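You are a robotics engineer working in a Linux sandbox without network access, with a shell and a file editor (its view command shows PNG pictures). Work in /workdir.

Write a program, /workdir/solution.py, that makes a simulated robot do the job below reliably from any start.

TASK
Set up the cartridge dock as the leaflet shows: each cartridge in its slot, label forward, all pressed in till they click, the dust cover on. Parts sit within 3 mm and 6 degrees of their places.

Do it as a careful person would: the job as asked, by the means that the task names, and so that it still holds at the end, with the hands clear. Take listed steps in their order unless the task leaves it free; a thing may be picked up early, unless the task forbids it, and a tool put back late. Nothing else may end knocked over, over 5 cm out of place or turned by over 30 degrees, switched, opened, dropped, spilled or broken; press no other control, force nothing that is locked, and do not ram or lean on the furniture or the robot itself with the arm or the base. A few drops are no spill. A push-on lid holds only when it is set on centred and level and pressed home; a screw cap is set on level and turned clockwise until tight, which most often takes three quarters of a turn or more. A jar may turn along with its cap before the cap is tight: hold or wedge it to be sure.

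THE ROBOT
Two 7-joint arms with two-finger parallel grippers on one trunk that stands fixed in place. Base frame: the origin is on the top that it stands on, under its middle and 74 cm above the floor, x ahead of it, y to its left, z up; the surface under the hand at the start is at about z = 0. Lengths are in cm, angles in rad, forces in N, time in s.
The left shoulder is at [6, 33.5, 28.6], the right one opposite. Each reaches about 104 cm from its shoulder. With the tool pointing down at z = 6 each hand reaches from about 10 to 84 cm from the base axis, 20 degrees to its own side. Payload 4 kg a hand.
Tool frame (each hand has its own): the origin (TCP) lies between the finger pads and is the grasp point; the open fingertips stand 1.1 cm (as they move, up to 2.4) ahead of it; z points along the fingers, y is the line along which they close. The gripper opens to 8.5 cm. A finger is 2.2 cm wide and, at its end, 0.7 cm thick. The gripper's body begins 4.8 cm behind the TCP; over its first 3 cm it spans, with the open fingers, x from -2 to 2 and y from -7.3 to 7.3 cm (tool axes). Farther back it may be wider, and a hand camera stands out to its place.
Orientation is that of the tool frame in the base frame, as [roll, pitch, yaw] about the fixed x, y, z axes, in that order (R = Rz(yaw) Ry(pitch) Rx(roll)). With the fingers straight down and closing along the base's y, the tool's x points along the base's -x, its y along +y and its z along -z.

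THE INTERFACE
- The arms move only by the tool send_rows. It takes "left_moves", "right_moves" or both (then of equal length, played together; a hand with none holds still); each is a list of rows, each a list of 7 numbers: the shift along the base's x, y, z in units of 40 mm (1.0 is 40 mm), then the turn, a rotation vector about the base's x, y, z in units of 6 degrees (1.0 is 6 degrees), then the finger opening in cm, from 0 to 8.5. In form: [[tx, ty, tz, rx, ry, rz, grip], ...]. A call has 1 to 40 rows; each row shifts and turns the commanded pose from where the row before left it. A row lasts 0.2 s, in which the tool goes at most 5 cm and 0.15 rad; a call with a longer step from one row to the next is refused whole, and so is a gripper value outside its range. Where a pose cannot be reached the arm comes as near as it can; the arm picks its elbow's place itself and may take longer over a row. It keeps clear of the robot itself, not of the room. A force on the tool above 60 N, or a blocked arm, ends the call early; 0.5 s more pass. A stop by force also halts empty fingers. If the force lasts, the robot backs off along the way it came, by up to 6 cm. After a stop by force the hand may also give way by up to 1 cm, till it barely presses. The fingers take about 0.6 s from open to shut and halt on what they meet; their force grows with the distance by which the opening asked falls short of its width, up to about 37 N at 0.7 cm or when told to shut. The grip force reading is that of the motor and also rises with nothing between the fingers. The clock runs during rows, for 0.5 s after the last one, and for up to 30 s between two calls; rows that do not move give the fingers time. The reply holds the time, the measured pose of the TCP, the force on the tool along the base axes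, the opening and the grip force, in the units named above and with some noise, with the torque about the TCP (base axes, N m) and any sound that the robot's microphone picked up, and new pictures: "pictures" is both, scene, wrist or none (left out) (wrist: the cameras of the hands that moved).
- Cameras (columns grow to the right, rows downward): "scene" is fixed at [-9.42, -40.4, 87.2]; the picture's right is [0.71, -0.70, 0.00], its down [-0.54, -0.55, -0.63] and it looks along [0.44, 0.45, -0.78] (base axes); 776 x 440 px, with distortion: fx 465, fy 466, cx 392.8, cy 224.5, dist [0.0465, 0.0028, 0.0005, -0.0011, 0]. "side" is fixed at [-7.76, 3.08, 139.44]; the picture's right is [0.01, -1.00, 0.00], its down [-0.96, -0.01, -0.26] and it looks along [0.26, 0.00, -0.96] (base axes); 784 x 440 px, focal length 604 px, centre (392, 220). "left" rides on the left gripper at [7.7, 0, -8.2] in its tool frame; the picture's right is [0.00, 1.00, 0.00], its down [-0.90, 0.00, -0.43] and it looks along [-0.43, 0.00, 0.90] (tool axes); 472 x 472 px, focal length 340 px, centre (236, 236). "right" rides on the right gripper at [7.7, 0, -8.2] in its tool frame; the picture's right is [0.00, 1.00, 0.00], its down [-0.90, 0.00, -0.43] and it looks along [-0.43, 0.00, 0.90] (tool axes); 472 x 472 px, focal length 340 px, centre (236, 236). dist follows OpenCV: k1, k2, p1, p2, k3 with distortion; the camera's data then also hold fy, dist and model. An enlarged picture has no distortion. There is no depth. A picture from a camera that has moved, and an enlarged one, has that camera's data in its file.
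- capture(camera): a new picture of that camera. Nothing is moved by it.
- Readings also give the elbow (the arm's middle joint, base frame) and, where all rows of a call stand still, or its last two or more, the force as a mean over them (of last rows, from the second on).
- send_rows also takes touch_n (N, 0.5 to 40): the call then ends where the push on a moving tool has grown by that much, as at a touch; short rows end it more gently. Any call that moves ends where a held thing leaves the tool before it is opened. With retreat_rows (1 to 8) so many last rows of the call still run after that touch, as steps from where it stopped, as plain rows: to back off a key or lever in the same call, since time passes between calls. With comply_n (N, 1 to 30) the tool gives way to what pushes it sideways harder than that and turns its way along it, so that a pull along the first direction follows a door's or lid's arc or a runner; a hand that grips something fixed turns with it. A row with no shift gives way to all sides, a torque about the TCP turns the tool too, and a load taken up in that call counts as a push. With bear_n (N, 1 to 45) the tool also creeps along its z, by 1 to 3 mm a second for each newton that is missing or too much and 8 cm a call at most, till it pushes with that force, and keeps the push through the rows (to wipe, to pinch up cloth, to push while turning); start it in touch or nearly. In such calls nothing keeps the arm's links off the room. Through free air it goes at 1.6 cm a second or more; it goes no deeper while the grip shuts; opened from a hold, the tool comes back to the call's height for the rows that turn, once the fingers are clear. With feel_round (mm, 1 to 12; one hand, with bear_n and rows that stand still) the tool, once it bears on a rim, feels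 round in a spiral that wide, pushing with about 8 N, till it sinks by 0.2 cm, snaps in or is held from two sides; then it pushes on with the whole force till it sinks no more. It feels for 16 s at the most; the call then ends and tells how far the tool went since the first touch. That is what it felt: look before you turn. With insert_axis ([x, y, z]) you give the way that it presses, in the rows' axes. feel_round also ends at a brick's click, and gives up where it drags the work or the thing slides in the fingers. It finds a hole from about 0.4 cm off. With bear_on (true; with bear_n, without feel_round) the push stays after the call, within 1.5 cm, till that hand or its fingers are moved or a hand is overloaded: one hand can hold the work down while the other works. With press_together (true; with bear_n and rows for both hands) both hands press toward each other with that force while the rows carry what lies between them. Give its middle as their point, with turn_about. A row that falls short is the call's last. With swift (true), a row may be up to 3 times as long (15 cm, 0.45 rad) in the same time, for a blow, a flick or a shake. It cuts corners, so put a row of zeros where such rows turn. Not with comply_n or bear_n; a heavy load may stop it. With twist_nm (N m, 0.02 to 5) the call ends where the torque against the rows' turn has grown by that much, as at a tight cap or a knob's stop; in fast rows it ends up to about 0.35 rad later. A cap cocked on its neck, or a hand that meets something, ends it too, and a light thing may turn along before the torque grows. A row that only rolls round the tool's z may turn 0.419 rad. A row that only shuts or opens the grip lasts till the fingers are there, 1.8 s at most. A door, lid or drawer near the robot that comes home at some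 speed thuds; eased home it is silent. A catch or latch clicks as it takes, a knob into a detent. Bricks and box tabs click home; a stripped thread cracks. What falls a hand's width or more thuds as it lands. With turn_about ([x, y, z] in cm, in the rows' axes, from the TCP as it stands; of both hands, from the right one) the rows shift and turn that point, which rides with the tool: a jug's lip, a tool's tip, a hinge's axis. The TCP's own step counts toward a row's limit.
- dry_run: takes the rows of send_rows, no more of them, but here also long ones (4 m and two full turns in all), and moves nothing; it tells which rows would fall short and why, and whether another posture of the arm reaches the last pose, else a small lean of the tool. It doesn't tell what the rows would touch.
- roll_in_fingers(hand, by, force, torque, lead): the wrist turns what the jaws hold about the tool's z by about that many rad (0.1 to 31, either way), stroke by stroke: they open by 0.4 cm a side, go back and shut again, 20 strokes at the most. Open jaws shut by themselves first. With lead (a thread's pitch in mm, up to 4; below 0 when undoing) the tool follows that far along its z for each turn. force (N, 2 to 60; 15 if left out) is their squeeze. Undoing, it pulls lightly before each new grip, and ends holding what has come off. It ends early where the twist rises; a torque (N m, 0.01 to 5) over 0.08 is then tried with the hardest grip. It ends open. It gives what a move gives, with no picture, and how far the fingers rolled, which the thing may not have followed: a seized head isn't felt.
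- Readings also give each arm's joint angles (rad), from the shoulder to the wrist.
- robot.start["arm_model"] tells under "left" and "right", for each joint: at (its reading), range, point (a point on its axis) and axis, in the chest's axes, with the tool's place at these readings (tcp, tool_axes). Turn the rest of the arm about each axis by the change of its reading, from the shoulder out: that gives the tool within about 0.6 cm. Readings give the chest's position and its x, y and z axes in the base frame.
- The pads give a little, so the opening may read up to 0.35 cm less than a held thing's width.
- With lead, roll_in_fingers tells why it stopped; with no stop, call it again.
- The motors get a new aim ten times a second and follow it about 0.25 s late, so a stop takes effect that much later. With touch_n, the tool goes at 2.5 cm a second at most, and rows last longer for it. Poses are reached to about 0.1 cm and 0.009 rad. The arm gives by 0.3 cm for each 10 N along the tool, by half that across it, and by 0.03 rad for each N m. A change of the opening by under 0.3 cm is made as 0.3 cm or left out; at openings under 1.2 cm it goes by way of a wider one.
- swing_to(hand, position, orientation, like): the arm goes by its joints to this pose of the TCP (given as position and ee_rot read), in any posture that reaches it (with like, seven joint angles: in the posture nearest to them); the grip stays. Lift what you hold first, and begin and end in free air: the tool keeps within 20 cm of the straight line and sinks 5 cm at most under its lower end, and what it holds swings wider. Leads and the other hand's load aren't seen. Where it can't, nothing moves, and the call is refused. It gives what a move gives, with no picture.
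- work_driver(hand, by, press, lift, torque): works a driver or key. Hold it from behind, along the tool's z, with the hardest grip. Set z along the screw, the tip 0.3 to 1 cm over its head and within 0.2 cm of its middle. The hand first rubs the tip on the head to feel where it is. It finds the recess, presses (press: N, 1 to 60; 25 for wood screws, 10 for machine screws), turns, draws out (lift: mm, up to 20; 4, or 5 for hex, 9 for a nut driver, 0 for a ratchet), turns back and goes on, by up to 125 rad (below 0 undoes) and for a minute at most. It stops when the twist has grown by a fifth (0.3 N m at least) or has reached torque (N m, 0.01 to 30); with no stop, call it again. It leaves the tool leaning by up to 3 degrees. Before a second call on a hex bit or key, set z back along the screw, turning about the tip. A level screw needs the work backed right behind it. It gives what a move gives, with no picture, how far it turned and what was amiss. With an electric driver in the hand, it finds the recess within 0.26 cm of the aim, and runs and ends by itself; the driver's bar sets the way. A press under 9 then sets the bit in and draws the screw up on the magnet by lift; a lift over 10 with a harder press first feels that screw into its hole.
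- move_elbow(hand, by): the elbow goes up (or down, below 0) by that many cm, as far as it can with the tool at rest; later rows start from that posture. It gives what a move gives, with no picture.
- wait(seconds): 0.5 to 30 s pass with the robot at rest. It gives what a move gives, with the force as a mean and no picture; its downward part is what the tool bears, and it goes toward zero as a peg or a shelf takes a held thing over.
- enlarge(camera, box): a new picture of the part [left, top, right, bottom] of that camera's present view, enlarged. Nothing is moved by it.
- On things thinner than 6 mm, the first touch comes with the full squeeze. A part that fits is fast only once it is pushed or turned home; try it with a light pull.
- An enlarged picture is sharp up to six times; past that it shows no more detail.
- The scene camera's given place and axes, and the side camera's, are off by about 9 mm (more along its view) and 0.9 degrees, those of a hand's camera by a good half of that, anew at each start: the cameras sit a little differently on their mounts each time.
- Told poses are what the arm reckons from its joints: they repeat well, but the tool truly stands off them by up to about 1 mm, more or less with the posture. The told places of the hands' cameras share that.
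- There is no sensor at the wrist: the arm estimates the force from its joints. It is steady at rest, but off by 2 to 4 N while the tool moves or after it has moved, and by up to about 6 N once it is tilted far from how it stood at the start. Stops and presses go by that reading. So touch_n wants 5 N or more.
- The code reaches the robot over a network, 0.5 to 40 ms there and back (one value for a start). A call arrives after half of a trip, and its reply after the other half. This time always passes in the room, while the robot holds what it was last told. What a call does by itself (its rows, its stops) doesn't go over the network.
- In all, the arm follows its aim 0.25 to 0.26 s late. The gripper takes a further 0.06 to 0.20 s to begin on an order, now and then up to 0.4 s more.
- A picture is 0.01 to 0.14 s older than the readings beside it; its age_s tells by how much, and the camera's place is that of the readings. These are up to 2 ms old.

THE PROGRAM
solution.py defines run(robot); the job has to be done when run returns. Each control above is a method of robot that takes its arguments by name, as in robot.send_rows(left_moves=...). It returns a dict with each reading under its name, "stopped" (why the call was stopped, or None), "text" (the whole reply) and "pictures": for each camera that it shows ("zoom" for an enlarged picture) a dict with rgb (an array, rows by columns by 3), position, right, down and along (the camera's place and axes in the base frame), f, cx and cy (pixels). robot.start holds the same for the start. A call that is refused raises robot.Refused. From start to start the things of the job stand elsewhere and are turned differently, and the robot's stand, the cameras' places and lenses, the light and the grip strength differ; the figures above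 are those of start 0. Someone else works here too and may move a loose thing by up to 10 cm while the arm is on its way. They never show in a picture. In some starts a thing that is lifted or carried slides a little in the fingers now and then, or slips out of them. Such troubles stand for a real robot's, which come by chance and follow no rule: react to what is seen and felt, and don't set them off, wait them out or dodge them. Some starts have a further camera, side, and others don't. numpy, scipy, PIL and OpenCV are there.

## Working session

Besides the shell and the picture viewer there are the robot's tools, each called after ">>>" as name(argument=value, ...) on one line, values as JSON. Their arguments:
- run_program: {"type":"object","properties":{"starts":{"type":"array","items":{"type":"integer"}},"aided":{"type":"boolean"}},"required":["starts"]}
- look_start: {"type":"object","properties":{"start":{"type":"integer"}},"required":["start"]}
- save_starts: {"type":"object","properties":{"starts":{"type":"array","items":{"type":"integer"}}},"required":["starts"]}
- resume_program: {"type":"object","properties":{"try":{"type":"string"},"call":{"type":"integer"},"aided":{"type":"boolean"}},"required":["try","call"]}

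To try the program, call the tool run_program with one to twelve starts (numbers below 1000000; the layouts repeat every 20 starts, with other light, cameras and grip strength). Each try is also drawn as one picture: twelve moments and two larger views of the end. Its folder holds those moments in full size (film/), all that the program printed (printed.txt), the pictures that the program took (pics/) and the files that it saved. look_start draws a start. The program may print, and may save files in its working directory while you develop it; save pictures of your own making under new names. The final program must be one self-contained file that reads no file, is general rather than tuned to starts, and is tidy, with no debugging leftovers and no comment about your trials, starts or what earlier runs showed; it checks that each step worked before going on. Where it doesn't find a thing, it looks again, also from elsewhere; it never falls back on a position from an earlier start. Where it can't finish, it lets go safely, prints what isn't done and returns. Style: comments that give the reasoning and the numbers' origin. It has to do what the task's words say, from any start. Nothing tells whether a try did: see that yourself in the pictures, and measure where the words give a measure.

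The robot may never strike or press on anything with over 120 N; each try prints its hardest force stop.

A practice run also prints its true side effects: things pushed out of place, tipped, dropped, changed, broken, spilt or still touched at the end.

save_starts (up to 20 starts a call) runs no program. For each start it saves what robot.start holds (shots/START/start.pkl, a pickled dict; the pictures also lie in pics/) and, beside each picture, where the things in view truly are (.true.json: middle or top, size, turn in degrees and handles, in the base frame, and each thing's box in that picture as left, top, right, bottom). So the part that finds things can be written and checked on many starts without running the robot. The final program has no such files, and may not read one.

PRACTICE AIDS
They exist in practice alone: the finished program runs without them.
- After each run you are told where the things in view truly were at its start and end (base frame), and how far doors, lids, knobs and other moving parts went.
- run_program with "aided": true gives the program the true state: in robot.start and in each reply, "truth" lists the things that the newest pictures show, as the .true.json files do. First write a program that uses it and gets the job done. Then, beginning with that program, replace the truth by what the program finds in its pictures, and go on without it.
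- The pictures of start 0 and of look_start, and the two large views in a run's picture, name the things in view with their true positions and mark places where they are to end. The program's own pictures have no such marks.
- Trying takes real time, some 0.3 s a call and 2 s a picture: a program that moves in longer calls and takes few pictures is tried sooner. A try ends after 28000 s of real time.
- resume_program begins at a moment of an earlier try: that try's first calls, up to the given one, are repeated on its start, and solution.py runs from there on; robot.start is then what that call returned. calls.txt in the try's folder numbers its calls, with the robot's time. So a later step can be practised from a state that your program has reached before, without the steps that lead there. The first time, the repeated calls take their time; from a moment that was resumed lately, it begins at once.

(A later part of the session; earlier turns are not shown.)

```bash
cd /workdir && cat mont.py; cat rp.py | head -40; cat dev.py | head -80; cat mk.sh
```

```text
import sys,cv2,numpy as np
out=sys.argv[1]; nc=int(sys.argv[2]); sc=float(sys.argv[3])
ims=[cv2.imread(f) for f in sys.argv[4:]]
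h,w=ims[0].shape[:2]; h=int(h*sc); w=int(w*sc)
ims=[cv2.resize(i,(w,h),interpolation=cv2.INTER_CUBIC if sc>1 else cv2.INTER_AREA) for i in ims]
while len(ims)%nc: ims.append(ims[0]*0)
cv2.imwrite(out,np.vstack([np.hstack(ims[j:j+nc]) for j in range(0,len(ims),nc)]))
from dev import *
import kd as S, io, sys
class Stop(BaseException): pass
class Replay:
    class Refused(Exception): pass
    def __init__(s,run,upto=None):
        f=open(f'runs/{run}/tape.pkl','rb'); s.start=pickle.load(f); s.tape=[]; s.i=0; s.upto=upto
        if isinstance(s.start,tuple): s.start,s.tape=s.start
        while True:
            try: s.tape.append(pickle.load(f))
            except Exception: break
    def __getattr__(s,name):
        def f(**k):
            if s.i>=len(s.tape) or s.i==s.upto: raise Stop()
            n,k0,o=s.tape[s.i]; s.i+=1
            if n!=name: print('diverged at',s.i,n,name); raise Stop()
            if isinstance(o,str): raise s.Refused(o)
            return dict(o,pictures={n:dict(p,rgb=cv2.imdecode(p['rgb'],1)) for n,p in o['pictures'].items()})
        return f
def replay(run,upto=None,cls=None,out=None):
    cls=cls or S.Dbg; cls.out=out or io.StringIO(); w=cls(Replay(run,upto))
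    try: w.work(); w.finish()
    except Stop: pass
    return w
import pickle,json,glob,cv2,numpy as np
from scipy.spatial.transform import Rotation as Rot
np.set_printoptions(precision=3,suppress=True,linewidth=170)
def load(s): return pickle.load(open(f'shots/{s}/start.pkl','rb'))
def truth(s):
    T={}
    for f in glob.glob(f'shots/{s}/pics/*.true.json'):
        for t in json.load(open(f))['things']: T[t['name'].replace(' design cartridge','')]=t
    return T
def ray(p,uv):
    K=np.array([[p['f'],0,p['cx']],[0,p.get('fy',p['f']),p['cy']],[0,0,1]])
    x=cv2.undistortPoints(np.array([[uv]],float),K,np.array(p.get('dist',np.zeros(5)),float))[0,0]
    return x[0]*p['right']+x[1]*p['down']+p['along']
def hit(p,uv,val,ax=2):
    d=ray(p,uv); return p['position']+d*(val-p['position'][ax])/d[ax]
def fk(m,q):
    R=np.eye(3); t=np.zeros(3); P=[]
    for a,pt,q0,qi in zip(m['axis'],m['point'],m['at'],q):
        pt=np.array(pt); P.append(R@pt+t)
        r=Rot.from_rotvec(np.array(a)/np.linalg.norm(a)*(qi-q0)).as_matrix()
        t=R@(pt-r@pt)+t; R=R@r
    P.append(R@np.array(m['tcp'])+t)
    return np.array(P)+[0,0,28.59],R@np.array(m['tool_axes']).T
def data(s):
    d=pickle.load(open(sorted(glob.glob(f'runs/*_start{s}/data.pkl'))[0],'rb'))
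    for v in d['views']: v['rgb']=cv2.imdecode(v['rgb'],1)
    return d
def sheet(ims,nc,sc=1,out='tmp/m.png',rgb=True):
    ims=[np.dstack([i]*3) if i.ndim==2 else i for i in ims]
    ims=[np.clip(i*255,0,255).astype('u1') if i.dtype!=np.uint8 else i for i in ims]
    h,w=ims[0].shape[:2]; h=int(h*sc); w=int(w*sc)
    ims=[cv2.resize(i,(w,h),interpolation=cv2.INTER_CUBIC if sc>1 else cv2.INTER_AREA) for i in ims]
    while len(ims)%nc: ims.append(ims[0]*0)
    m=np.vstack([np.hstack(ims[j:j+nc]) for j in range(0,len(ims),nc)])
    cv2.imwrite(out,m[:,:,::-1] if rgb else m)
def views(s,S,d=None):
    d=d or data(s); arms={n:S.Arm(n,d['start']) for n in('left','right')}; arms['left'].other,arms['right'].other=arms['right'],arms['left']
    V={}
    for a in arms.values(): a.white=np.array([228.,203,193])
    for v in d['views']:
        for n,a in arms.items(): a.q,a.tool,a.gap=v['q'][n],v['T'][n],v['gap'][n]
        V[v['name']]=S.View(v,arms[v['hand']]); V[v['name']].name=v['name']
    return V,arms,d['truth']
def draw(S,v,things,im=None,sc=2):
    im=cv2.resize(np.ascontiguousarray(v.rgb),None,fx=sc,fy=sc,interpolation=cv2.INTER_CUBIC) if im is None else im
    for t,T in things:
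        if T is None: continue
        for s in list(t.solids)+list(t.marks):
            P=S.apply(T,s.vertices)
            if v.depth(P).min()<1.5: continue
            h=cv2.convexHull((((v.project(P)+.5)*sc-.5)*8).astype('i4'))
            cv2.polylines(im,[h],True,(0,255,255) if s is t.body else (255,255,0),1,cv2.LINE_AA,3)
    return im
def crop(S,v,things,c,half=6,n=300):
    u=v.project(np.array(c)[None])[0]; r=half*v.f/v.depth(np.array(c)); sc=n/2/r
    im=draw(S,v,things,sc=sc); return cv2.getRectSubPix(im,(n,n),tuple(map(float,(u+.5)*sc)))
cat src/*.py > k.py; cat src/*.py dbg.py > solution.py; cp solution.py kd.py; python -c "import kd"
```

```bash
cd /workdir && awk '{c=($4=="swing_to")?"S":($4=="send_rows")?"r":($4=="wait")?"w":"C"; if(c=="C") printf "C[%s %ss]\n",$1,$2; else printf "%s(%.1f) ", c,$2-p; p=$2}' runs/040_start915403/calls.txt | sed -n 18,95p | paste -d' ' <(ls runs/040_start915403/pics | grep -v json | grep -v '^000' | sed -n 18,95p) - | cut -c1-200
```

```text
084_right.png S(8.8) S(3.6) S(3.6) S(4.4) S(4.1) S(2.0) r(1.3) w(1.1) C[67 141.6s]
088_right.png r(2.5) w(1.0) C[70 145.1s]
106_left.png r(0.9) r(1.7) r(1.6) r(1.5) r(1.3) S(1.8) S(1.4) S(1.4) S(1.3) S(1.4) S(1.3) S(2.6) S(2.5) r(1.1) w(1.1) C[86 168.0s]
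109_left.png r(2.5) w(1.1) C[89 171.6s]
128_right.png r(1.0) r(1.7) r(1.3) r(1.2) r(1.7) S(2.4) S(1.9) S(1.3) S(1.3) S(1.3) S(1.2) S(1.3) S(4.4) r(1.3) w(1.0) C[105 195.9s]
131_left.png S(4.2) w(1.1) C[108 201.2s]
144_right.png r(0.8) r(2.6) r(1.1) r(2.2) r(3.6) r(1.3) r(1.8) S(2.8) S(3.0) w(1.1) C[119 221.5s]
147_right.png S(2.8) w(1.0) C[122 225.3s]
151_right.png S(2.7) w(1.0) C[125 229.1s]
157_left.png S(7.1) S(3.2) S(1.8) w(1.1) C[130 242.3s]
160_left.png r(2.6) w(1.0) C[133 246.0s]
174_right.png r(0.8) r(1.8) r(1.3) r(1.5) r(1.4) S(2.3) S(1.8) S(1.9) S(1.7) S(3.6) r(1.5) w(1.0) C[146 266.7s]
178_right.png r(2.5) w(1.0) C[149 270.2s]
198_left.png r(1.0) r(1.8) r(1.5) r(1.1) r(1.8) S(3.9) S(1.9) S(2.2) S(2.6) S(2.3) S(1.7) S(4.7) S(1.5) S(1.7) S(1.7) r(1.4) w(1.0) C[167 304.1s]
203_right.png S(2.4) S(2.6) S(2.4) w(1.0) C[172 312.6s]
216_left.png r(0.8) r(2.5) r(1.2) r(2.2) r(3.3) r(1.6) r(1.7) S(3.2) S(2.0) S(3.1) w(1.0) C[184 335.2s]
220_left.png S(2.8) w(1.0) C[187 339.0s]
223_left.png S(4.1) w(1.0) C[190 344.2s]
227_left.png S(5.7) r(1.3) w(1.0) C[194 352.3s]
231_left.png r(2.4) w(1.1) C[197 355.8s]
248_right.png r(0.9) r(2.0) r(1.4) r(1.5) r(1.3) S(1.8) S(1.2) S(1.2) S(1.3) S(1.2) S(1.2) S(3.3) S(4.2) S(5.2) w(1.0) C[213 384.6s]
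251_right.png r(2.6) w(1.0) C[216 388.2s]
272_left.png r(2.9) r(1.3) w(1.5) r(2.2) S(3.5) S(1.2) S(1.1) S(1.2) S(1.1) S(1.2) S(1.2) S(1.2) r(2.5) r(2.2) r(1.2) r(1.7) S(2.3) r(1.3) w(1.1) C[236 420.1s]
276_left.png S(2.2) w(1.1) C[239 423.4s]
279_left.png S(4.0) w(1.1) C[242 428.5s]
282_left.png S(5.6) w(1.1) C[245 435.2s]
285_left.png S(2.6) w(1.0) C[248 438.8s]
288_left.png S(2.8) w(1.0) C[251 442.6s]
292_left.png S(2.4) w(1.0) C[254 446.1s]
295_left.png S(2.5) w(1.0) C[257 449.7s]
298_left.png S(3.0) w(1.0) C[260 453.7s]
301_left.png S(4.0) w(1.0) C[263 458.8s]
304_left.png S(2.4) w(1.0) C[266 462.2s]
307_left.png S(2.4) w(1.0) C[269 465.7s]
315_right.png S(8.9) S(2.4) S(3.0) S(1.7) r(1.3) w(1.1) C[276 484.1s]
318_right.png r(2.4) w(1.1) C[279 487.6s]
336_left.png r(0.9) r(1.7) r(1.9) r(1.5) r(1.3) S(2.0) S(1.1) S(1.2) S(1.2) S(1.1) S(1.2) S(1.4) S(3.2) S(3.2) r(1.5) w(1.1) C[296 513.1s]
339_left.png r(2.5) w(1.0) C[299 516.7s]
354_right.png r(0.9) r(1.9) r(1.5) r(1.1) r(1.8) S(3.0) S(2.0) S(1.9) S(1.7) S(5.1) S(2.0) r(1.4) w(1.0) C[313 542.0s]
358_left.png S(2.4) S(4.3) w(1.0) C[317 549.8s]
370_left.png r(0.8) r(2.5) r(1.2) r(2.4) r(3.3) r(1.4) r(1.7) S(1.6) r(1.5) w(1.0) C[328 567.3s]
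373_left.png S(2.8) w(1.0) C[331 571.1s]
376_left.png S(3.8) w(1.0) C[334 575.9s]
380_left.png S(6.3) r(1.2) w(1.0) C[338 584.5s]
384_left.png r(2.4) w(1.0) C[341 587.9s]
397_right.png r(0.9) r(1.8) r(1.5) r(1.5) r(1.4) S(1.9) S(1.5) S(1.6) S(1.9) S(3.8) r(1.5) w(1.0) C[354 608.2s]
400_right.png r(2.6) w(1.1) C[357 611.9s]
419_left.png r(0.9) r(1.8) r(1.3) r(1.3) r(1.8) S(2.5) S(2.6) S(1.6) S(1.8) S(2.5) S(2.6) S(2.0) S(1.6) S(3.0) S(2.1) r(1.3) w(1.0) C[375 643.7s]
423_right.png S(3.0) S(1.8) w(1.0) C[379 649.6s]
436_left.png r(0.8) r(2.6) r(1.2) r(2.1) r(3.5) r(1.6) r(1.7) S(3.3) S(2.3) S(2.8) w(1.0) C[391 672.5s]
439_left.png S(3.5) w(1.0) C[394 677.0s]
442_left.png S(3.9) w(1.0) C[397 681.9s]
450_right.png S(6.7) S(2.9) S(2.0) S(1.9) r(1.4) w(1.0) C[404 697.9s]
453_right.png r(2.5) w(1.0) C[407 701.4s]
470_left.png r(1.7) r(1.7) r(1.3) r(1.6) r(1.3) S(2.3) S(1.7) S(2.1) S(2.1) S(1.7) S(1.7) S(2.6) S(2.5) r(1.6) w(1.0) C[423 728.3s]
473_left.png r(2.5) w(1.1) C[426 731.9s]
488_right.png r(0.9) r(1.7) r(1.4) r(1.1) r(1.7) S(2.6) S(1.5) S(1.5) S(1.5) S(1.5) S(3.0) S(2.1) r(1.3) w(1.1) C[441 754.8s]
492_left.png S(3.3) S(2.0) w(1.0) C[445 761.2s]
504_left.png r(0.8) r(2.5) r(1.2) r(2.2) r(3.2) r(1.2) r(1.7) S(1.5) r(1.3) w(1.0) C[456 777.9s]
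507_left.png S(2.7) w(1.1) C[459 781.7s]
510_left.png S(4.1) w(1.1) C[462 786.9s]
516_right.png S(6.6) S(2.3) S(2.2) r(1.3) w(1.0) C[468 800.4s]
519_right.png r(2.4) w(1.1) C[471 803.9s]
535_left.png r(0.9) r(1.8) r(1.3) r(1.5) r(1.5) S(2.3) S(1.6) S(1.5) S(1.7) S(1.5) S(2.8) S(2.5) r(1.7) w(1.0) C[486 827.6s]
538_left.png r(2.5) w(1.0) C[489 831.1s]
555_right.png r(1.0) r(1.7) r(1.6) r(1.1) r(1.7) S(2.6) S(1.6) S(1.5) S(1.5) S(1.6) S(2.9) S(1.3) S(2.0) r(1.3) w(1.1) C[505 855.6s]
562_right.png S(7.3) S(3.3) S(3.1) S(4.1) S(1.5) w(1.0) C[512 875.9s]
566_left.png S(2.9) S(4.9) w(1.1) C[516 884.8s]
579_left.png r(0.8) r(2.6) r(1.1) r(1.8) r(1.2) r(3.8) r(1.2) r(1.7) S(1.7) r(1.5) w(1.0) C[528 903.3s]
582_left.png S(2.6) w(1.1) C[531 907.0s]
585_left.png S(3.0) w(1.1) C[534 911.1s]
591_right.png S(6.0) S(2.8) S(2.7) r(1.5) w(1.0) C[540 925.2s]
594_right.png r(2.4) w(1.0) C[543 928.6s]
604_right.png r(0.9) r(1.7) r(1.6) r(1.5) r(1.3) S(1.3) S(1.1) S(1.1) w(1.0) C[553 940.2s]
616_right.png r(0.8) r(2.6) r(1.1) r(2.5) r(3.4) r(1.3) r(1.8) S(1.9) r(1.4) w(1.0) C[564 958.0s]
619_right.png S(2.9) w(1.0) C[567 962.0s]
622_right.png S(4.5) w(1.1) C[570 967.6s]
629_left.png S(24.3) S(3.4) S(2.1) r(1.3) w(1.0) C[576 999.8s]
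```

```bash
cd /workdir && cat src/90_work.py
```

```text
# ----------------------------------------------------------------------------- doing the job
TOUCH = 8       # N; the force reading is off by up to 4 N while the tool moves
PRESS = 25      # N; the latches take at less, and the fingers hold more
TRIES = 12      # setbacks allowed for each part


class Worker(Planner):
    """Brings the parts home one by one. Each step is chosen from the present state, so any step can be redone."""

    def hold(self, arm, part, pinch, grip):
        if part.arm:
            part.arm.held = None
        part.arm, arm.held, arm.pinch, arm.grip = arm, part, pinch, grip

    def let_go(self, arm):
        """Opens the fingers and backs out along them."""
        if arm.held:
            arm.held.arm, arm.held = None, None
        arm.way_out = backed(arm.tool, STANDOFF)
        self.fingers(arm, arm.pinch.width + PLAY)
        self.back_out(arm)

    def back_out(self, arm):
        if arm.way_out is not None:
            goal, arm.way_out = arm.way_out, None
            self.rows(arm, goal, step=1.5)

    def take(self, arm, part, pinch, play, grip, other=None):
        """Goes in to a part, on the table or in the other hand, and closes the fingers on it."""
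        tool = part.pose @ grip
        way = self.reach_in(arm, tool, -STANDOFF * tool[:3, 2], pinch.width + play, other, margin=0.5)
        if not way:
            raise Setback(f"the {arm.name} hand cannot reach the {part.name}")
        self.swing(arm, way[0])
        self.fingers(arm, pinch.width + play)
        arm.way_out = arm.tool
        for distance in (3.5, 3):
            view = self.snap(arm)
            if part.arm is None:
                self.confirm(part, view)
            elif part.shows_to == "other":
                self.measure_grip(part.arm, view, edge_on=True)
            # The table's height is known better than the part's, so the fingertips are kept off it.
            fingers = place_balls(part.pose @ grip, hand_balls(round(pinch.width, 1)))
            lift = shift(max(0.2 - gap_to_boxes(fingers, [TABLE, *self.scene.board.boxes()]), 0) * Z)
            tool = lift @ part.pose @ grip
            self.line(arm, backed(tool, distance), step=1.0, touch_n=TOUCH)
        self.line(arm, tool, step=0.5, touch_n=TOUCH)
        # The pads centre and square the part, so only the depth that was reached counts.
        grip = np.linalg.solve(part.pose, backed(tool, (tool - arm.tool)[:3, 3] @ tool[:3, 2]))
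        self.rows(arm, opening=0, still=3)
        if abs(arm.gap - pinch.width) > 0.35:
            gap = arm.gap
            self.fingers(arm, pinch.width + play)
            raise Setback(f"the fingers closed to {gap:.1f} cm instead of {pinch.width:.1f} cm")
        self.hold(arm, part, pinch, grip)

    def pick(self, part, plan):
        _, arm, pinch, play, grip = plan
        self.rest(arm.other)
        self.take(arm, part, pinch, play, grip)
        part.trust = 2 if part.shows_to else 1      # a grip that can be measured anew gets a second try
        arm.way_out = shift(STANDOFF * Z) @ arm.tool
        for goal in part.goals if part.clicks else ():
            # What already stands in its place is pressed again, not pulled: it may be latched after all.
            off = np.linalg.solve(self.scene.dock.pose @ goal, part.pose)
            if np.linalg.norm(off[:2, 3]) < 0.5 and off[2, 3] < part.travel + 0.3 and apart(off, np.eye(4))[1] < 12:
                return self.press(arm, goal)
        if self.rows(arm, shift(2.5 * Z) @ arm.tool, step=0.5, touch_n=2 * TOUCH)["stopped"]:
            self.let_go(arm)
            raise Setback(f"the {part.name} did not come up")
        part.snaps = self.snaps
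        self.line(arm, arm.way_out, step=1.5)
        arm.way_out = None

    def nudge(self, part, plan):
        arm, q, tool, push = plan
        self.rest(arm.other)
        self.swing(arm, q)
        self.fingers(arm, 0)
        arm.way_out = arm.tool
        self.line(arm, tool, step=0.5, touch_n=TOUCH)
        part.pose, part.hint = None, part.pose[:3, 3] + push
        self.rows(arm, shift(push) @ tool, step=0.4, touch_n=TOUCH)
        arm.way_out = backed(arm.tool, STANDOFF)
        self.back_out(arm)

    def fetch(self, part):
        """Picks a part up. If there is no room for that, sets a loose neighbour aside or pushes the part free."""
        self.locate(part)
        for other in self.scene.loose():
            if other.pose is None and other.hint is not None:
                with contextlib.suppress(Setback):
                    self.locate(other)
        if part.pose is None:
            return
        plan = self.plan_pick(part)
        if plan:
            return self.pick(part, plan)
        others = [other for other in self.scene.loose() if other is not part and other.pose is not None]
        for other in sorted(others, key=lambda other: gap_to_boxes(as_balls(part.pose[:3, 3]), other.boxes()))[:3]:
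            if self.plan_pick(part, without=(other,)):
                self.locate(other)
                if plan := self.plan_pick(other, aside=True):
                    self.pick(other, plan)
                    return self.set_down(other.arm, part.hint if part.pose is None else part.pose[:3, 3])
        if part.pose is None:
            return
        plan = self.plan_nudge(part)
        # The holders round it are looked for afresh, in case one of them was a shadow.
        self.scene.holders = [holder for holder in self.scene.holders if apart(holder.pose, part.pose)[0] > 8]
        if plan:
            self.nudge(part, plan)
        raise Setback(f"there was no room for the fingers round the {part.name}")

    def hand_over(self, giver, plan):
        (_, pinch, grip, q), part, taker = plan, giver.held, giver.other
        self.rest(taker)
        self.swing(giver, q)
        self.take(taker, part, pinch, PLAY, grip, giver.behind_fingers(giver.q))
        taker.way_out = None
        self.let_go(giver)
        self.rest(giver)

    def set_down(self, arm, away_from=None):
        plan = self.plan_set_down(arm, away_from)
        if not plan:
            raise Setback(f"there is no place to set the {arm.held.name} down")
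        self.rest(arm.other)
        self.swing(arm, plan[1])
        arm.way_out, tool = arm.tool, plan[0] @ arm.grip
        # A part that has shifted in the fingers may touch the ground early.
        self.rows(arm, shift(3 * Z) @ tool, step=1.0, touch_n=TOUCH)
        self.rows(arm, shift(-0.1 * Z) @ tool, step=0.3, touch_n=6)
        self.let_go(arm)

    def insert(self, arm, plan):
        (_, goal, q), part = plan, arm.held
        self.rest(arm.other)
        self.swing(arm, q)
        if part.shows_to == "other":
            self.look_at_grip(arm)
        view = self.snap(arm)
        if part.shows_to == "own":
            self.measure_grip(arm, view)
        if not view.shows_dock:
            planned = self.scene.dock.pose
            self.refind_dock()
            if apart(planned, self.scene.dock.pose)[0] > 0.5:
                return
            self.rest(arm.other)
            self.swing(arm, q)
        if not np.isfinite(self.seating_cost(part, arm.pinch, arm.grip[None], goal)[0]):
            return
        tool = self.scene.dock.pose @ goal @ arm.grip
        arm.way_out = shift(STANDOFF * Z) @ tool
        self.line(arm, arm.way_out)
        self.line(arm, shift((part.travel + 1.5) * Z) @ tool, step=1.0, touch_n=TOUCH)
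        self.line(arm, shift((part.travel + 0.4) * Z) @ tool, step=0.4, touch_n=TOUCH)
        self.press(arm, goal)

    def press(self, arm, goal):
        """Presses the part home, and lets go only if it went home."""
        part, before = arm.held, self.snaps

        def proud():
            return (part.pose - self.scene.dock.pose @ goal)[2, 3]

        def at_mouth():
            return proud() > max(part.travel - 0.4, part.travel / 2)

        def sink(beyond_home, step, force):
            self.rows(arm, shift(-(proud() + beyond_home) * Z) @ arm.tool, step=step, touch_n=force)

        self.scene.calibration.doubt_dock(0.1)
        sink(0.4, 0.2, TOUCH)
        if at_mouth():      # a first touch may be no more than a brief catch on the mouth's edge
            sink(0.4, 0.2, TOUCH)
        # Only what stays at the mouth feels round for it; a part that is in already would drag the dock about.
        if at_mouth():
            self.rows(arm, still=2, bear_n=PRESS, feel_round=min(4 + 2 * part.misses, 8), insert_axis=[0, 0, -1])
        # The arm gives by 0.75 cm under the press, and the part may have slid in the fingers.
        if proud() < part.travel - 0.15 and self.snaps == before:
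            sink(1.3, 0.15, PRESS if part.clicks else 2 * TOUCH)
        # Without a click, a part is home only if it is down and has either no latch or has clicked before.
        if self.snaps == before and (proud() > 0.25 or (part.clicks and self.snaps == part.snaps)):
            part.misses += 1
            raise Setback(f"the {part.name} did not go home")
        part.seat = goal
        self.let_go(arm)
        self.scene.move_dock(self.scene.dock.pose)

    def check_dock(self):
        """Looks the dock over; a part that is not in its place counts as loose again."""
        views = self.inspect(self.scene.dock.pose[:3, 3] + 3 * Z, 26)
        if not any(view.shows_dock for view in views):
            self.refind_dock()
            views = self.inspect(self.scene.dock.pose[:3, 3] + 3 * Z, 26)
        seated = [part for part in self.scene.parts if part.seat is not None]
        covered = self.scene.cover in seated
        for part in seated[-1:] if covered else seated:
            # The cover's faint edges would cling to the dock's, so its fit starts from where it would sit on the rim.
            start = shift(0.6 * Z) @ part.pose if covered else part.pose
            T = fit(part, start, views, (0.6, 0.4, 0.3, 0.2, 0.15), self.scene.blockers(part, part.pose))
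            # A plug that is out of its latch stands 0.9 cm proud; a cover with one side on the rim, 0.25 cm.
            if apart(T, part.pose)[0] > (0.65 if part.clicks else 0.22) or self.scene.missing(part, views):
                part.seat, part.pose = None, T
                raise Setback(f"the {part.name} is not in its place")

    def step(self, part):
        """Does the next thing that this part needs."""
        for arm in self.arms:
            if arm.held and arm.held is not part:
                return self.set_down(arm)
        arm = part.arm
        if arm is None:
            # The last chance to check the other parts is before the cover comes over them.
            if part is self.scene.cover and part.pose is not None and apart(part.pose, self.scene.dock.pose)[0] > 20:
                self.check_dock()
            return self.fetch(part)
        if part.trust <= 0:
            return self.set_down(arm)
        direct = self.plan_seating(arm, part, arm.pinch, arm.grip)
        if not direct or direct[0] > HANDOVER + 3:
            if meeting := self.plan_handover(arm):
                return self.hand_over(arm, meeting)
        return self.insert(arm, direct) if direct else self.set_down(arm)

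    def recover(self):
        """Takes stock after a setback and brings both hands into free air."""
        self.call("wait", seconds=1.0)
        for arm in self.arms:
            self.back_out(arm)

    def attempt(self, action, *arguments):
        """Runs a step; tells whether it went through."""
        try:
            action(*arguments)
            return True
        except Setback as setback:
            print(f"Setback: {setback}.")
            with contextlib.suppress(Setback):
                self.recover()
            return False

    def work(self):
        if not any(self.attempt(self.get_bearings) for _ in range(3)):
            return
        for _ in range(150):
            part = next((part for part in self.scene.parts if part.seat is None), None)
            if part is None:
                if self.attempt(self.check_dock):
                    return
            elif not self.attempt(self.step, part):
                part.setbacks, part.trust = part.setbacks + 1, part.trust - 1
                if part.setbacks > TRIES:
                    return

    def lower(self, arm):
        """The last resort: the held part goes straight down till it touches something."""
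        self.rows(arm, shift(-arm.held.lowest(arm.held.pose) * Z) @ arm.tool, step=0.5, touch_n=6)
        self.let_go(arm)

    def finish(self):
        """Leaves nothing in the hands and both hands clear."""
        for arm in self.arms:
            for action in (self.set_down, self.set_down, self.lower):
                if arm.held:
                    self.attempt(action, arm)
            self.attempt(self.rest, arm)


def run(robot):
    worker = Worker(robot)
    try:
        worker.work()
    finally:
        worker.finish()
    undone = [part.name for part in worker.scene.parts if part.seat is None]
    print("Not done: " + ", ".join(undone) + "." if undone else "The dock is set up.")
```

```bash
cd /workdir && P=runs/040_start915403/pics && python mont.py tmp/m.png 3 1 $P/227_left.png $P/231_left.png $P/248_right.png $P/251_right.png $P/272_left.png $P/276_left.png && cat $P/248_right.json $P/251_right.json; grep -n "def measure_grip" -A48 solution.py
```

```text
{"position": [50.26, -30.43, 21.58], "right": [-0.398, -0.612, -0.6834], "down": [-0.6484, -0.3394, 0.6815], "along": [-0.649, 0.7143, -0.2618], "f": 340.2, "cx": 236.0, "cy": 236.0, "age_s": 0.03}{"position": [48.74, -26.86, 19.19], "right": [-0.3978, -0.6121, -0.6835], "down": [-0.6487, -0.3394, 0.6813], "along": [-0.6489, 0.7143, -0.262], "f": 340.2, "cx": 236.0, "cy": 236.0, "age_s": 0.033}1587:    def measure_grip(self, arm, view, edge_on=False):
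1588-        """Measures how a part sits in a hand. Tells whether it showed plainly.
1589-
1590-        The pads centre it and square it, but leave it free to slide and to turn between them. A view that
1591-        has it edge-on does not tell how far away it is.
1592-        """
1593-        part, axes = arm.held, arm.tool[:3, :3]
1594-        blockers = self.scene.blockers(part, part.pose)
1595-        slides = np.array([arm.tool @ shift((x, 0, z)) @ turn(Y, angle) for x in np.arange(-1.2, 1.3, 0.3)
1596-                           for z in np.arange(-1.2, 2.2, 0.3) for angle in range(-40, 41, 8)]) @ np.linalg.inv(arm.grip)
1597-        guesses = part.pose, slides[evidence(part, slides, [view], blockers)[0].argmax()]
1598-        poses = [fit(part, T, [view], (0.5, 0.3, 0.2, 0.15), blockers, (0, 2, 4), axes) for T in guesses]
1599-        stayed, slid = (self.scene.rate(part, T, [view], blockers) for T in poses)
1600-        if stayed or slid:
1601-            T = poses[1] if slid > 1.25 * stayed else poses[0]
1602-            sight = unit(T[:3, 3] - view.eye) * edge_on
1603-            part.pose = shift(sight * (sight @ (part.pose - T)[:3, 3])) @ T
1604-            arm.grip = np.linalg.solve(part.pose, arm.tool)
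1605-        return bool(stayed or slid)
1606-
1607-    def look_at_grip(self, arm):
1608-        """The other hand looks at the held part from the side."""
1609-        target = apply(arm.held.pose, arm.held.middle)
1610-        options = []
1611-        # The finger's links hide the part from more than 40 degrees above. Near and square on is best.
1612-        for side, yaw, lean, distance in itertools.product((1, -1), (-45, -20, 20, 45), (0.4, 0.7), (21, 27)):
1613-            along = apply(turn(Z, yaw), side * arm.tool[:3, 1]) - lean * Z
1614-            options += [(cost + distance / 8 + abs(yaw) / 50 + lean, *rest)
1615-                        for cost, *rest in self.viewpoints(arm.other, target, [along], distance, COMPASS[::2])]
1616-        options.sort(key=lambda option: option[0])
1617-        for _ in range(2):
1618-            seen = self.look(arm.other, options)
1619-            if not seen or self.measure_grip(arm, seen[0]):
1620-                break
1621-            options = [option for option in options if angle_between(option[2], seen[1]) > 20]
1622-        self.rest(arm.other)
1623-
1624-
1625-# ----------------------------------------------------------------------------- choosing grips
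1626-# Costs are in the unit of Mover.effort: about one for each radian that the arm has to swing.
1627-STANDOFF = 8.0      # straight ways in and out are this long; that clears the seated cartridges
1628-PLAY = 1.2          # the fingers open this much wider than a part; half of it where there is no more room
1629-HANDOVER, SET_DOWN = 3.0, 15.0      # what these detours cost
1630-
1631-
1632-def backed(T, distance):
1633-    """The tool pose T, drawn back along its fingers."""
1634-    return T @ shift(-distance * Z)
1635-
```

View /workdir/tmp/m.png

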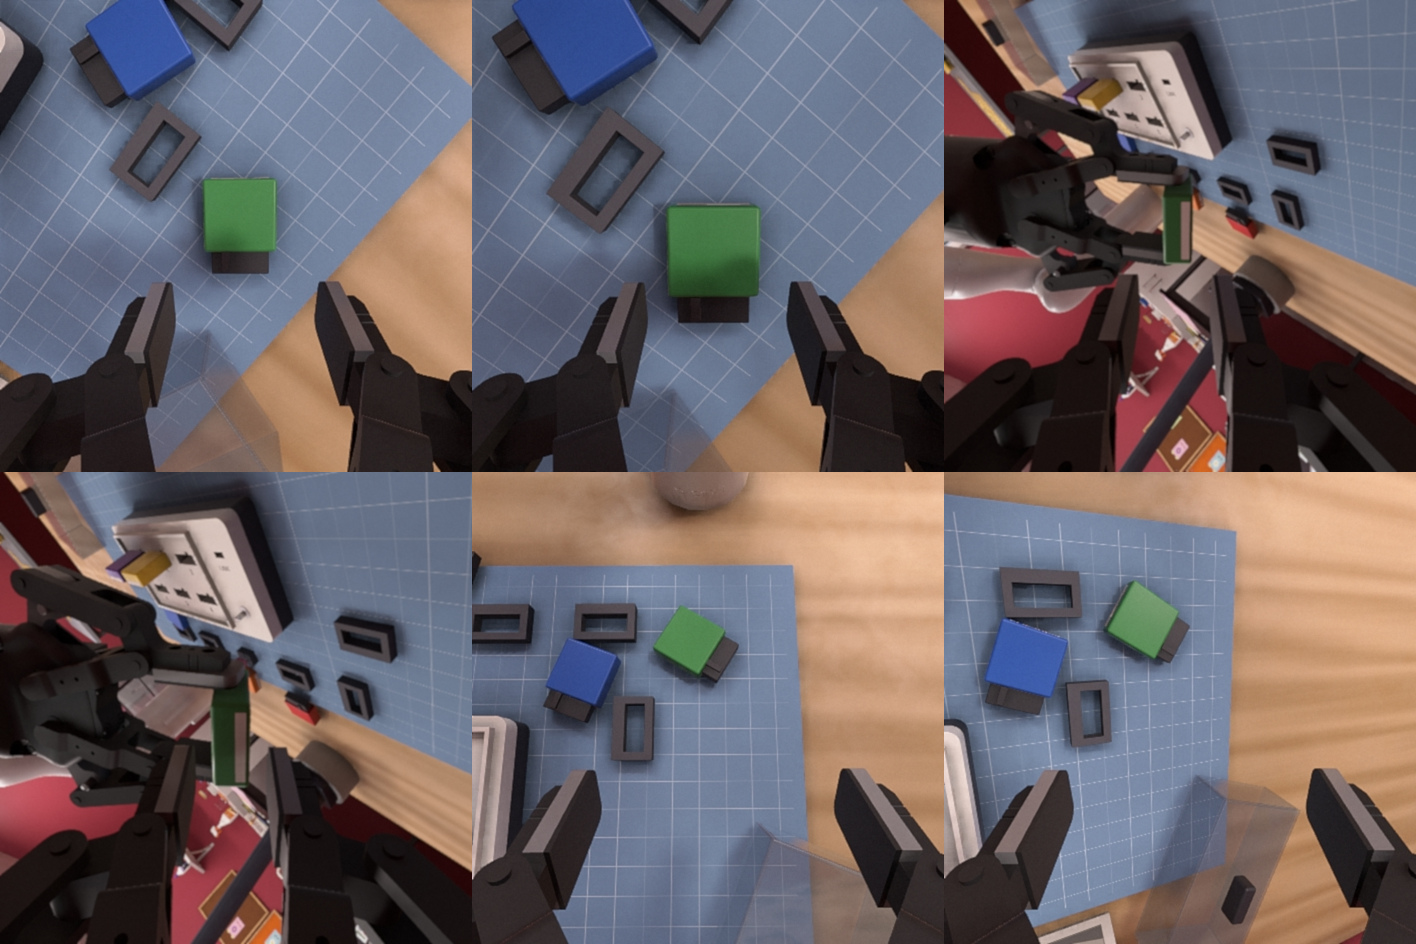

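```bash
cd /workdir && cat dbg.py && sh mk.sh
```

```text
# ---- development only
import pickle, time, traceback
class Tape:
    def __init__(s, robot):
        s.r, s.Refused, s.start, s.fh = robot, robot.Refused, robot.start, open('tape.pkl', 'wb'); s.put(dict(robot.start, pictures={}))
    def put(s, x): pickle.dump(x, s.fh); s.fh.flush()
    def __getattr__(s, name):
        def f(**k):
            try: o = getattr(s.r, name)(**k)
            except s.Refused as e:
                s.put((name, k, str(e))); raise
            c = dict(o); c['pictures'] = {n: dict(p, rgb=cv2.imencode('.png', p['rgb'])[1]) for n, p in (o.get('pictures') or {}).items()}
            s.put((name, k, c)); return o
        return f
def tkey(p): return {'knob': 'selector knob', 'dock': 'cartridge dock'}.get(p.name, p.name.replace(' cartridge', ' design cartridge') if p.name.endswith(' cartridge') else p.name)
CHAOS = 0
_read = Arm.read
def _rd(a, reply): a.force = np.array(reply[a.name + '_contact_force']); _read(a, reply)
Arm.read = _rd
class Dbg(Worker):
    out = None
    def __init__(s, robot):
        s.truth, s.n, s.t, s.depth_, s.f, s.cpu = {}, 0, 0, 0, s.out or open('log.txt', 'w'), time.process_time(); s.maxf = 0
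        super().__init__(robot); s.drops = {}; s.rng = np.random.default_rng(int(np.abs(robot.start['left_joint angles']).sum() * 1000 + 10 * np.abs(robot.start['right_position']).sum()))
    def log(s, *a): print(f'{s.n:4d} {s.t:6.1f} c{time.process_time()-s.cpu:4.0f}', '  ' * s.depth_, *a, file=s.f, flush=True)
    def swing_leg(s, arm, a, b):
        p = arm.held
        if p and s.drops.get(p.name, 0) < (2 if p.name == 'knob' else 1) and s.rng.random() < CHAOS * (0.6 if 'cart' in p.name else 1.5):
            s.drops[p.name] = s.drops.get(p.name, 0) + 1
            Worker.swing_leg(s, arm, a, a + s.rng.uniform(.1, 1) * (b - a))
            if s.rng.random() < 0.3 and p.name != 'dust cover':
                s.log('CHAOS shift', p.name); arm.pinch = copy.copy(arm.pinch); arm.pinch.width += 0.45; arm.grip = arm.grip @ shift((0, 0, s.rng.uniform(0, 2.5))); s.call('wait', seconds=0.5)
            s.log('CHAOS drop', p.name, p.pose[:3, 3].round(1))
            s.rows(arm, opening=arm.gap + 2, still=5); s.rows(arm, opening=0, still=3)
            s.log('CHAOS: still held?')
        return Worker.swing_leg(s, arm, a, b)
    def err(s, p):
        t = s.truth.get(tkey(p))
        if p.pose is None: return 'none'
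        if not t or t['n'] < s.n - 1: return f'at {apply(p.pose, getattr(p, "middle", np.zeros(3))).round(1).tolist()}'
        if p.name == 'dock': return f"err {np.round(p.pose[:2, 3] - t['centre'][:2], 2).tolist()} yaw {np.degrees(np.arctan2(p.pose[1,0], p.pose[0,0])):.1f}/{t['yaw']}"
        yaw = (np.degrees(np.arctan2(p.pose[1, 1], p.pose[0, 1])) - t['yaw'] + 90) % 180 - 90
        return f"true {t['centre']} t{t.get('tilt',0)} err {np.round(apply(p.pose, p.middle) - t['centre'], 2).tolist()} t{angle_between(p.pose[:3, 2], Z) - t.get('tilt',0):.1f} y{0 if p.name == 'knob' else yaw:.1f}"
    def call(s, c, **k):
        try: o = super().call(c, **k)
        except Refusal as e:
            s.n += 1; s.log('REFUSED', str(e)[:160]); raise
        s.n += 1; s.t = o.get('time_s', s.t)
        tr = o.get('truth') or []
        for t in tr['things'] if isinstance(tr, dict) else tr: s.truth[t['name']] = dict(t, n=s.n)
        heard = [l for l in o['text'].splitlines() if l.startswith('heard')]
        a = s.left if 'left_moves' in k or k.get('hand') == 'left' else s.right
        if o.get('stopped') or heard: s.log('!!', 'touch' if 'as much as was asked' in str(o.get('stopped')) else 'sank' if 'it sank' in str(o.get('stopped')) else str(o.get('stopped'))[:120], *heard, a.force.round(0).tolist(), a.gap, f'proud {(a.held.pose - s.scene.dock.pose @ a.held.goals[0])[2, 3]:.2f}' if a.held else '')
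        if 'feel_round' in k: s.log('FEEL', [l for l in o['text'].splitlines() if 'first touch' in l])
        if c == 'swing_to':
            a = s.left if k['hand'] == 'left' else s.right
            if np.abs(a.q - k['like']).max() > 0.15: s.log('posture differs', (a.q - k['like']).round(2))
        return o
def _wrap(name):
    def f(s, *a, **k):
        d = [x.name for x in a if hasattr(x, 'name')]
        part = next((x for x in a if isinstance(x, Part)), None) or next((x.held for x in a if isinstance(x, Arm)), None)
        if name == 'take': d.append(f'w{a[2].width:.1f} play{a[3]} tilt{tilt_of(a[1].pose @ a[4]):.0f} area{a[2].contact(a[4][None])[0][0]:.2f}')
        quiet = name in ('look_at_grip', 'confirm', 'measure_grip', 'let_go')
        g0 = a[0].grip if name == 'measure_grip' else None; e0 = s.err(part) if g0 is not None else ''
        if not quiet: s.log(name, *d)
        s.depth_ += 1
        try: r = getattr(Worker, name)(s, *a, **k)
        except Setback as e:
            s.log('SETBACK in', name, str(e)[:200], s.err(part) if part else ''); raise
        finally: s.depth_ -= 1
        if name in ('locate', 'confirm'): s.log(name, '->', s.err(part))
        if name == 'insert' or name == 'finish': s.log('dock', s.err(s.scene.dock), *([(1000*a.zeros).round(1).tolist() for a in s.arms] if name == 'finish' else []))
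        if name == 'take': s.log('   gap', a[0].gap, 'force', a[0].force.round(1))
        if name == 'measure_grip': s.log(name, '-> slid', np.round(apart(np.linalg.inv(g0), np.linalg.inv(a[0].grip)), 2), 'same' if g0 is a[0].grip else '', e0, '=>', s.err(part).split('err')[-1])
        if name == 'let_go' and part: s.log(name, 'off dock', np.min([apart(part.pose, s.scene.dock.pose @ g) for g in part.goals], axis=0).round(2))
        if name == 'get_bearings': s.log('dock', s.err(s.scene.dock), [(1000*a.zeros).round(1).tolist() for a in s.arms], len(s.scene.holders), 'unfound', [p.name for p in s.scene.parts if p.pose is None], 'leaflet', s.scene.leaflet.pose is not None)
        return r
    setattr(Dbg, name, f)
for _n in 'get_bearings locate take hand_over set_down insert press check_dock confirm measure_grip look_at_grip let_go refind_dock recover survey finish nudge'.split(): _wrap(_n)
SCEN = 0
def staged(s):
    s.get_bearings(); sc = s.scene
    def until(p, stop=lambda: False):
        p.setbacks = 0
        while p.seat is None and p.setbacks < 7 and not stop():
            if not s.attempt(s.step, p): p.setbacks += 1; p.trust -= 1
    for i in (2, 5): until(sc.parts[i])
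    p = sc.parts[6]
    for i in range(12):
        until(p, lambda: p.arm)
        if not p.arm: break
        arm = p.arm
        for _ in range(30):
            at = np.array([s.rng.uniform(22, 39), sc.dock.pose[1, 3] + s.rng.uniform(-15, 4), s.rng.uniform(11, 15)])
            T = shift(at) @ turn(Z, s.rng.uniform(-60, 60)) @ turn(X, s.rng.uniform(-15, 15)) @ pose(arm.tool[:3, :3])
            if (o := s.posture(arm, T, margin=0.5)) and s.attempt(s.swing, arm, o[0]): break
            if not p.arm: break
        s.log('STAGED drop', at.round(0))
        s.attempt(lambda: (s.rows(arm, opening=arm.gap + 2, still=5), s.rows(arm, opening=0, still=3)))
    until(p)
_run, _Worker = run, Worker
def run(robot):
    tape = Tape(robot); w = Dbg(tape)
    try:
        try:
            with contextlib.redirect_stdout(w.f): staged(w) if SCEN else w.work()
        finally: w.finish()
        print('undone', [p.name for p in w.scene.parts if p.seat is None], 'setbacks', [p.setbacks for p in w.scene.parts], 'time', round(w.t), 'cpu', round(time.process_time() - w.cpu))
    except Exception:
        print(traceback.format_exc()[-1200:])
```

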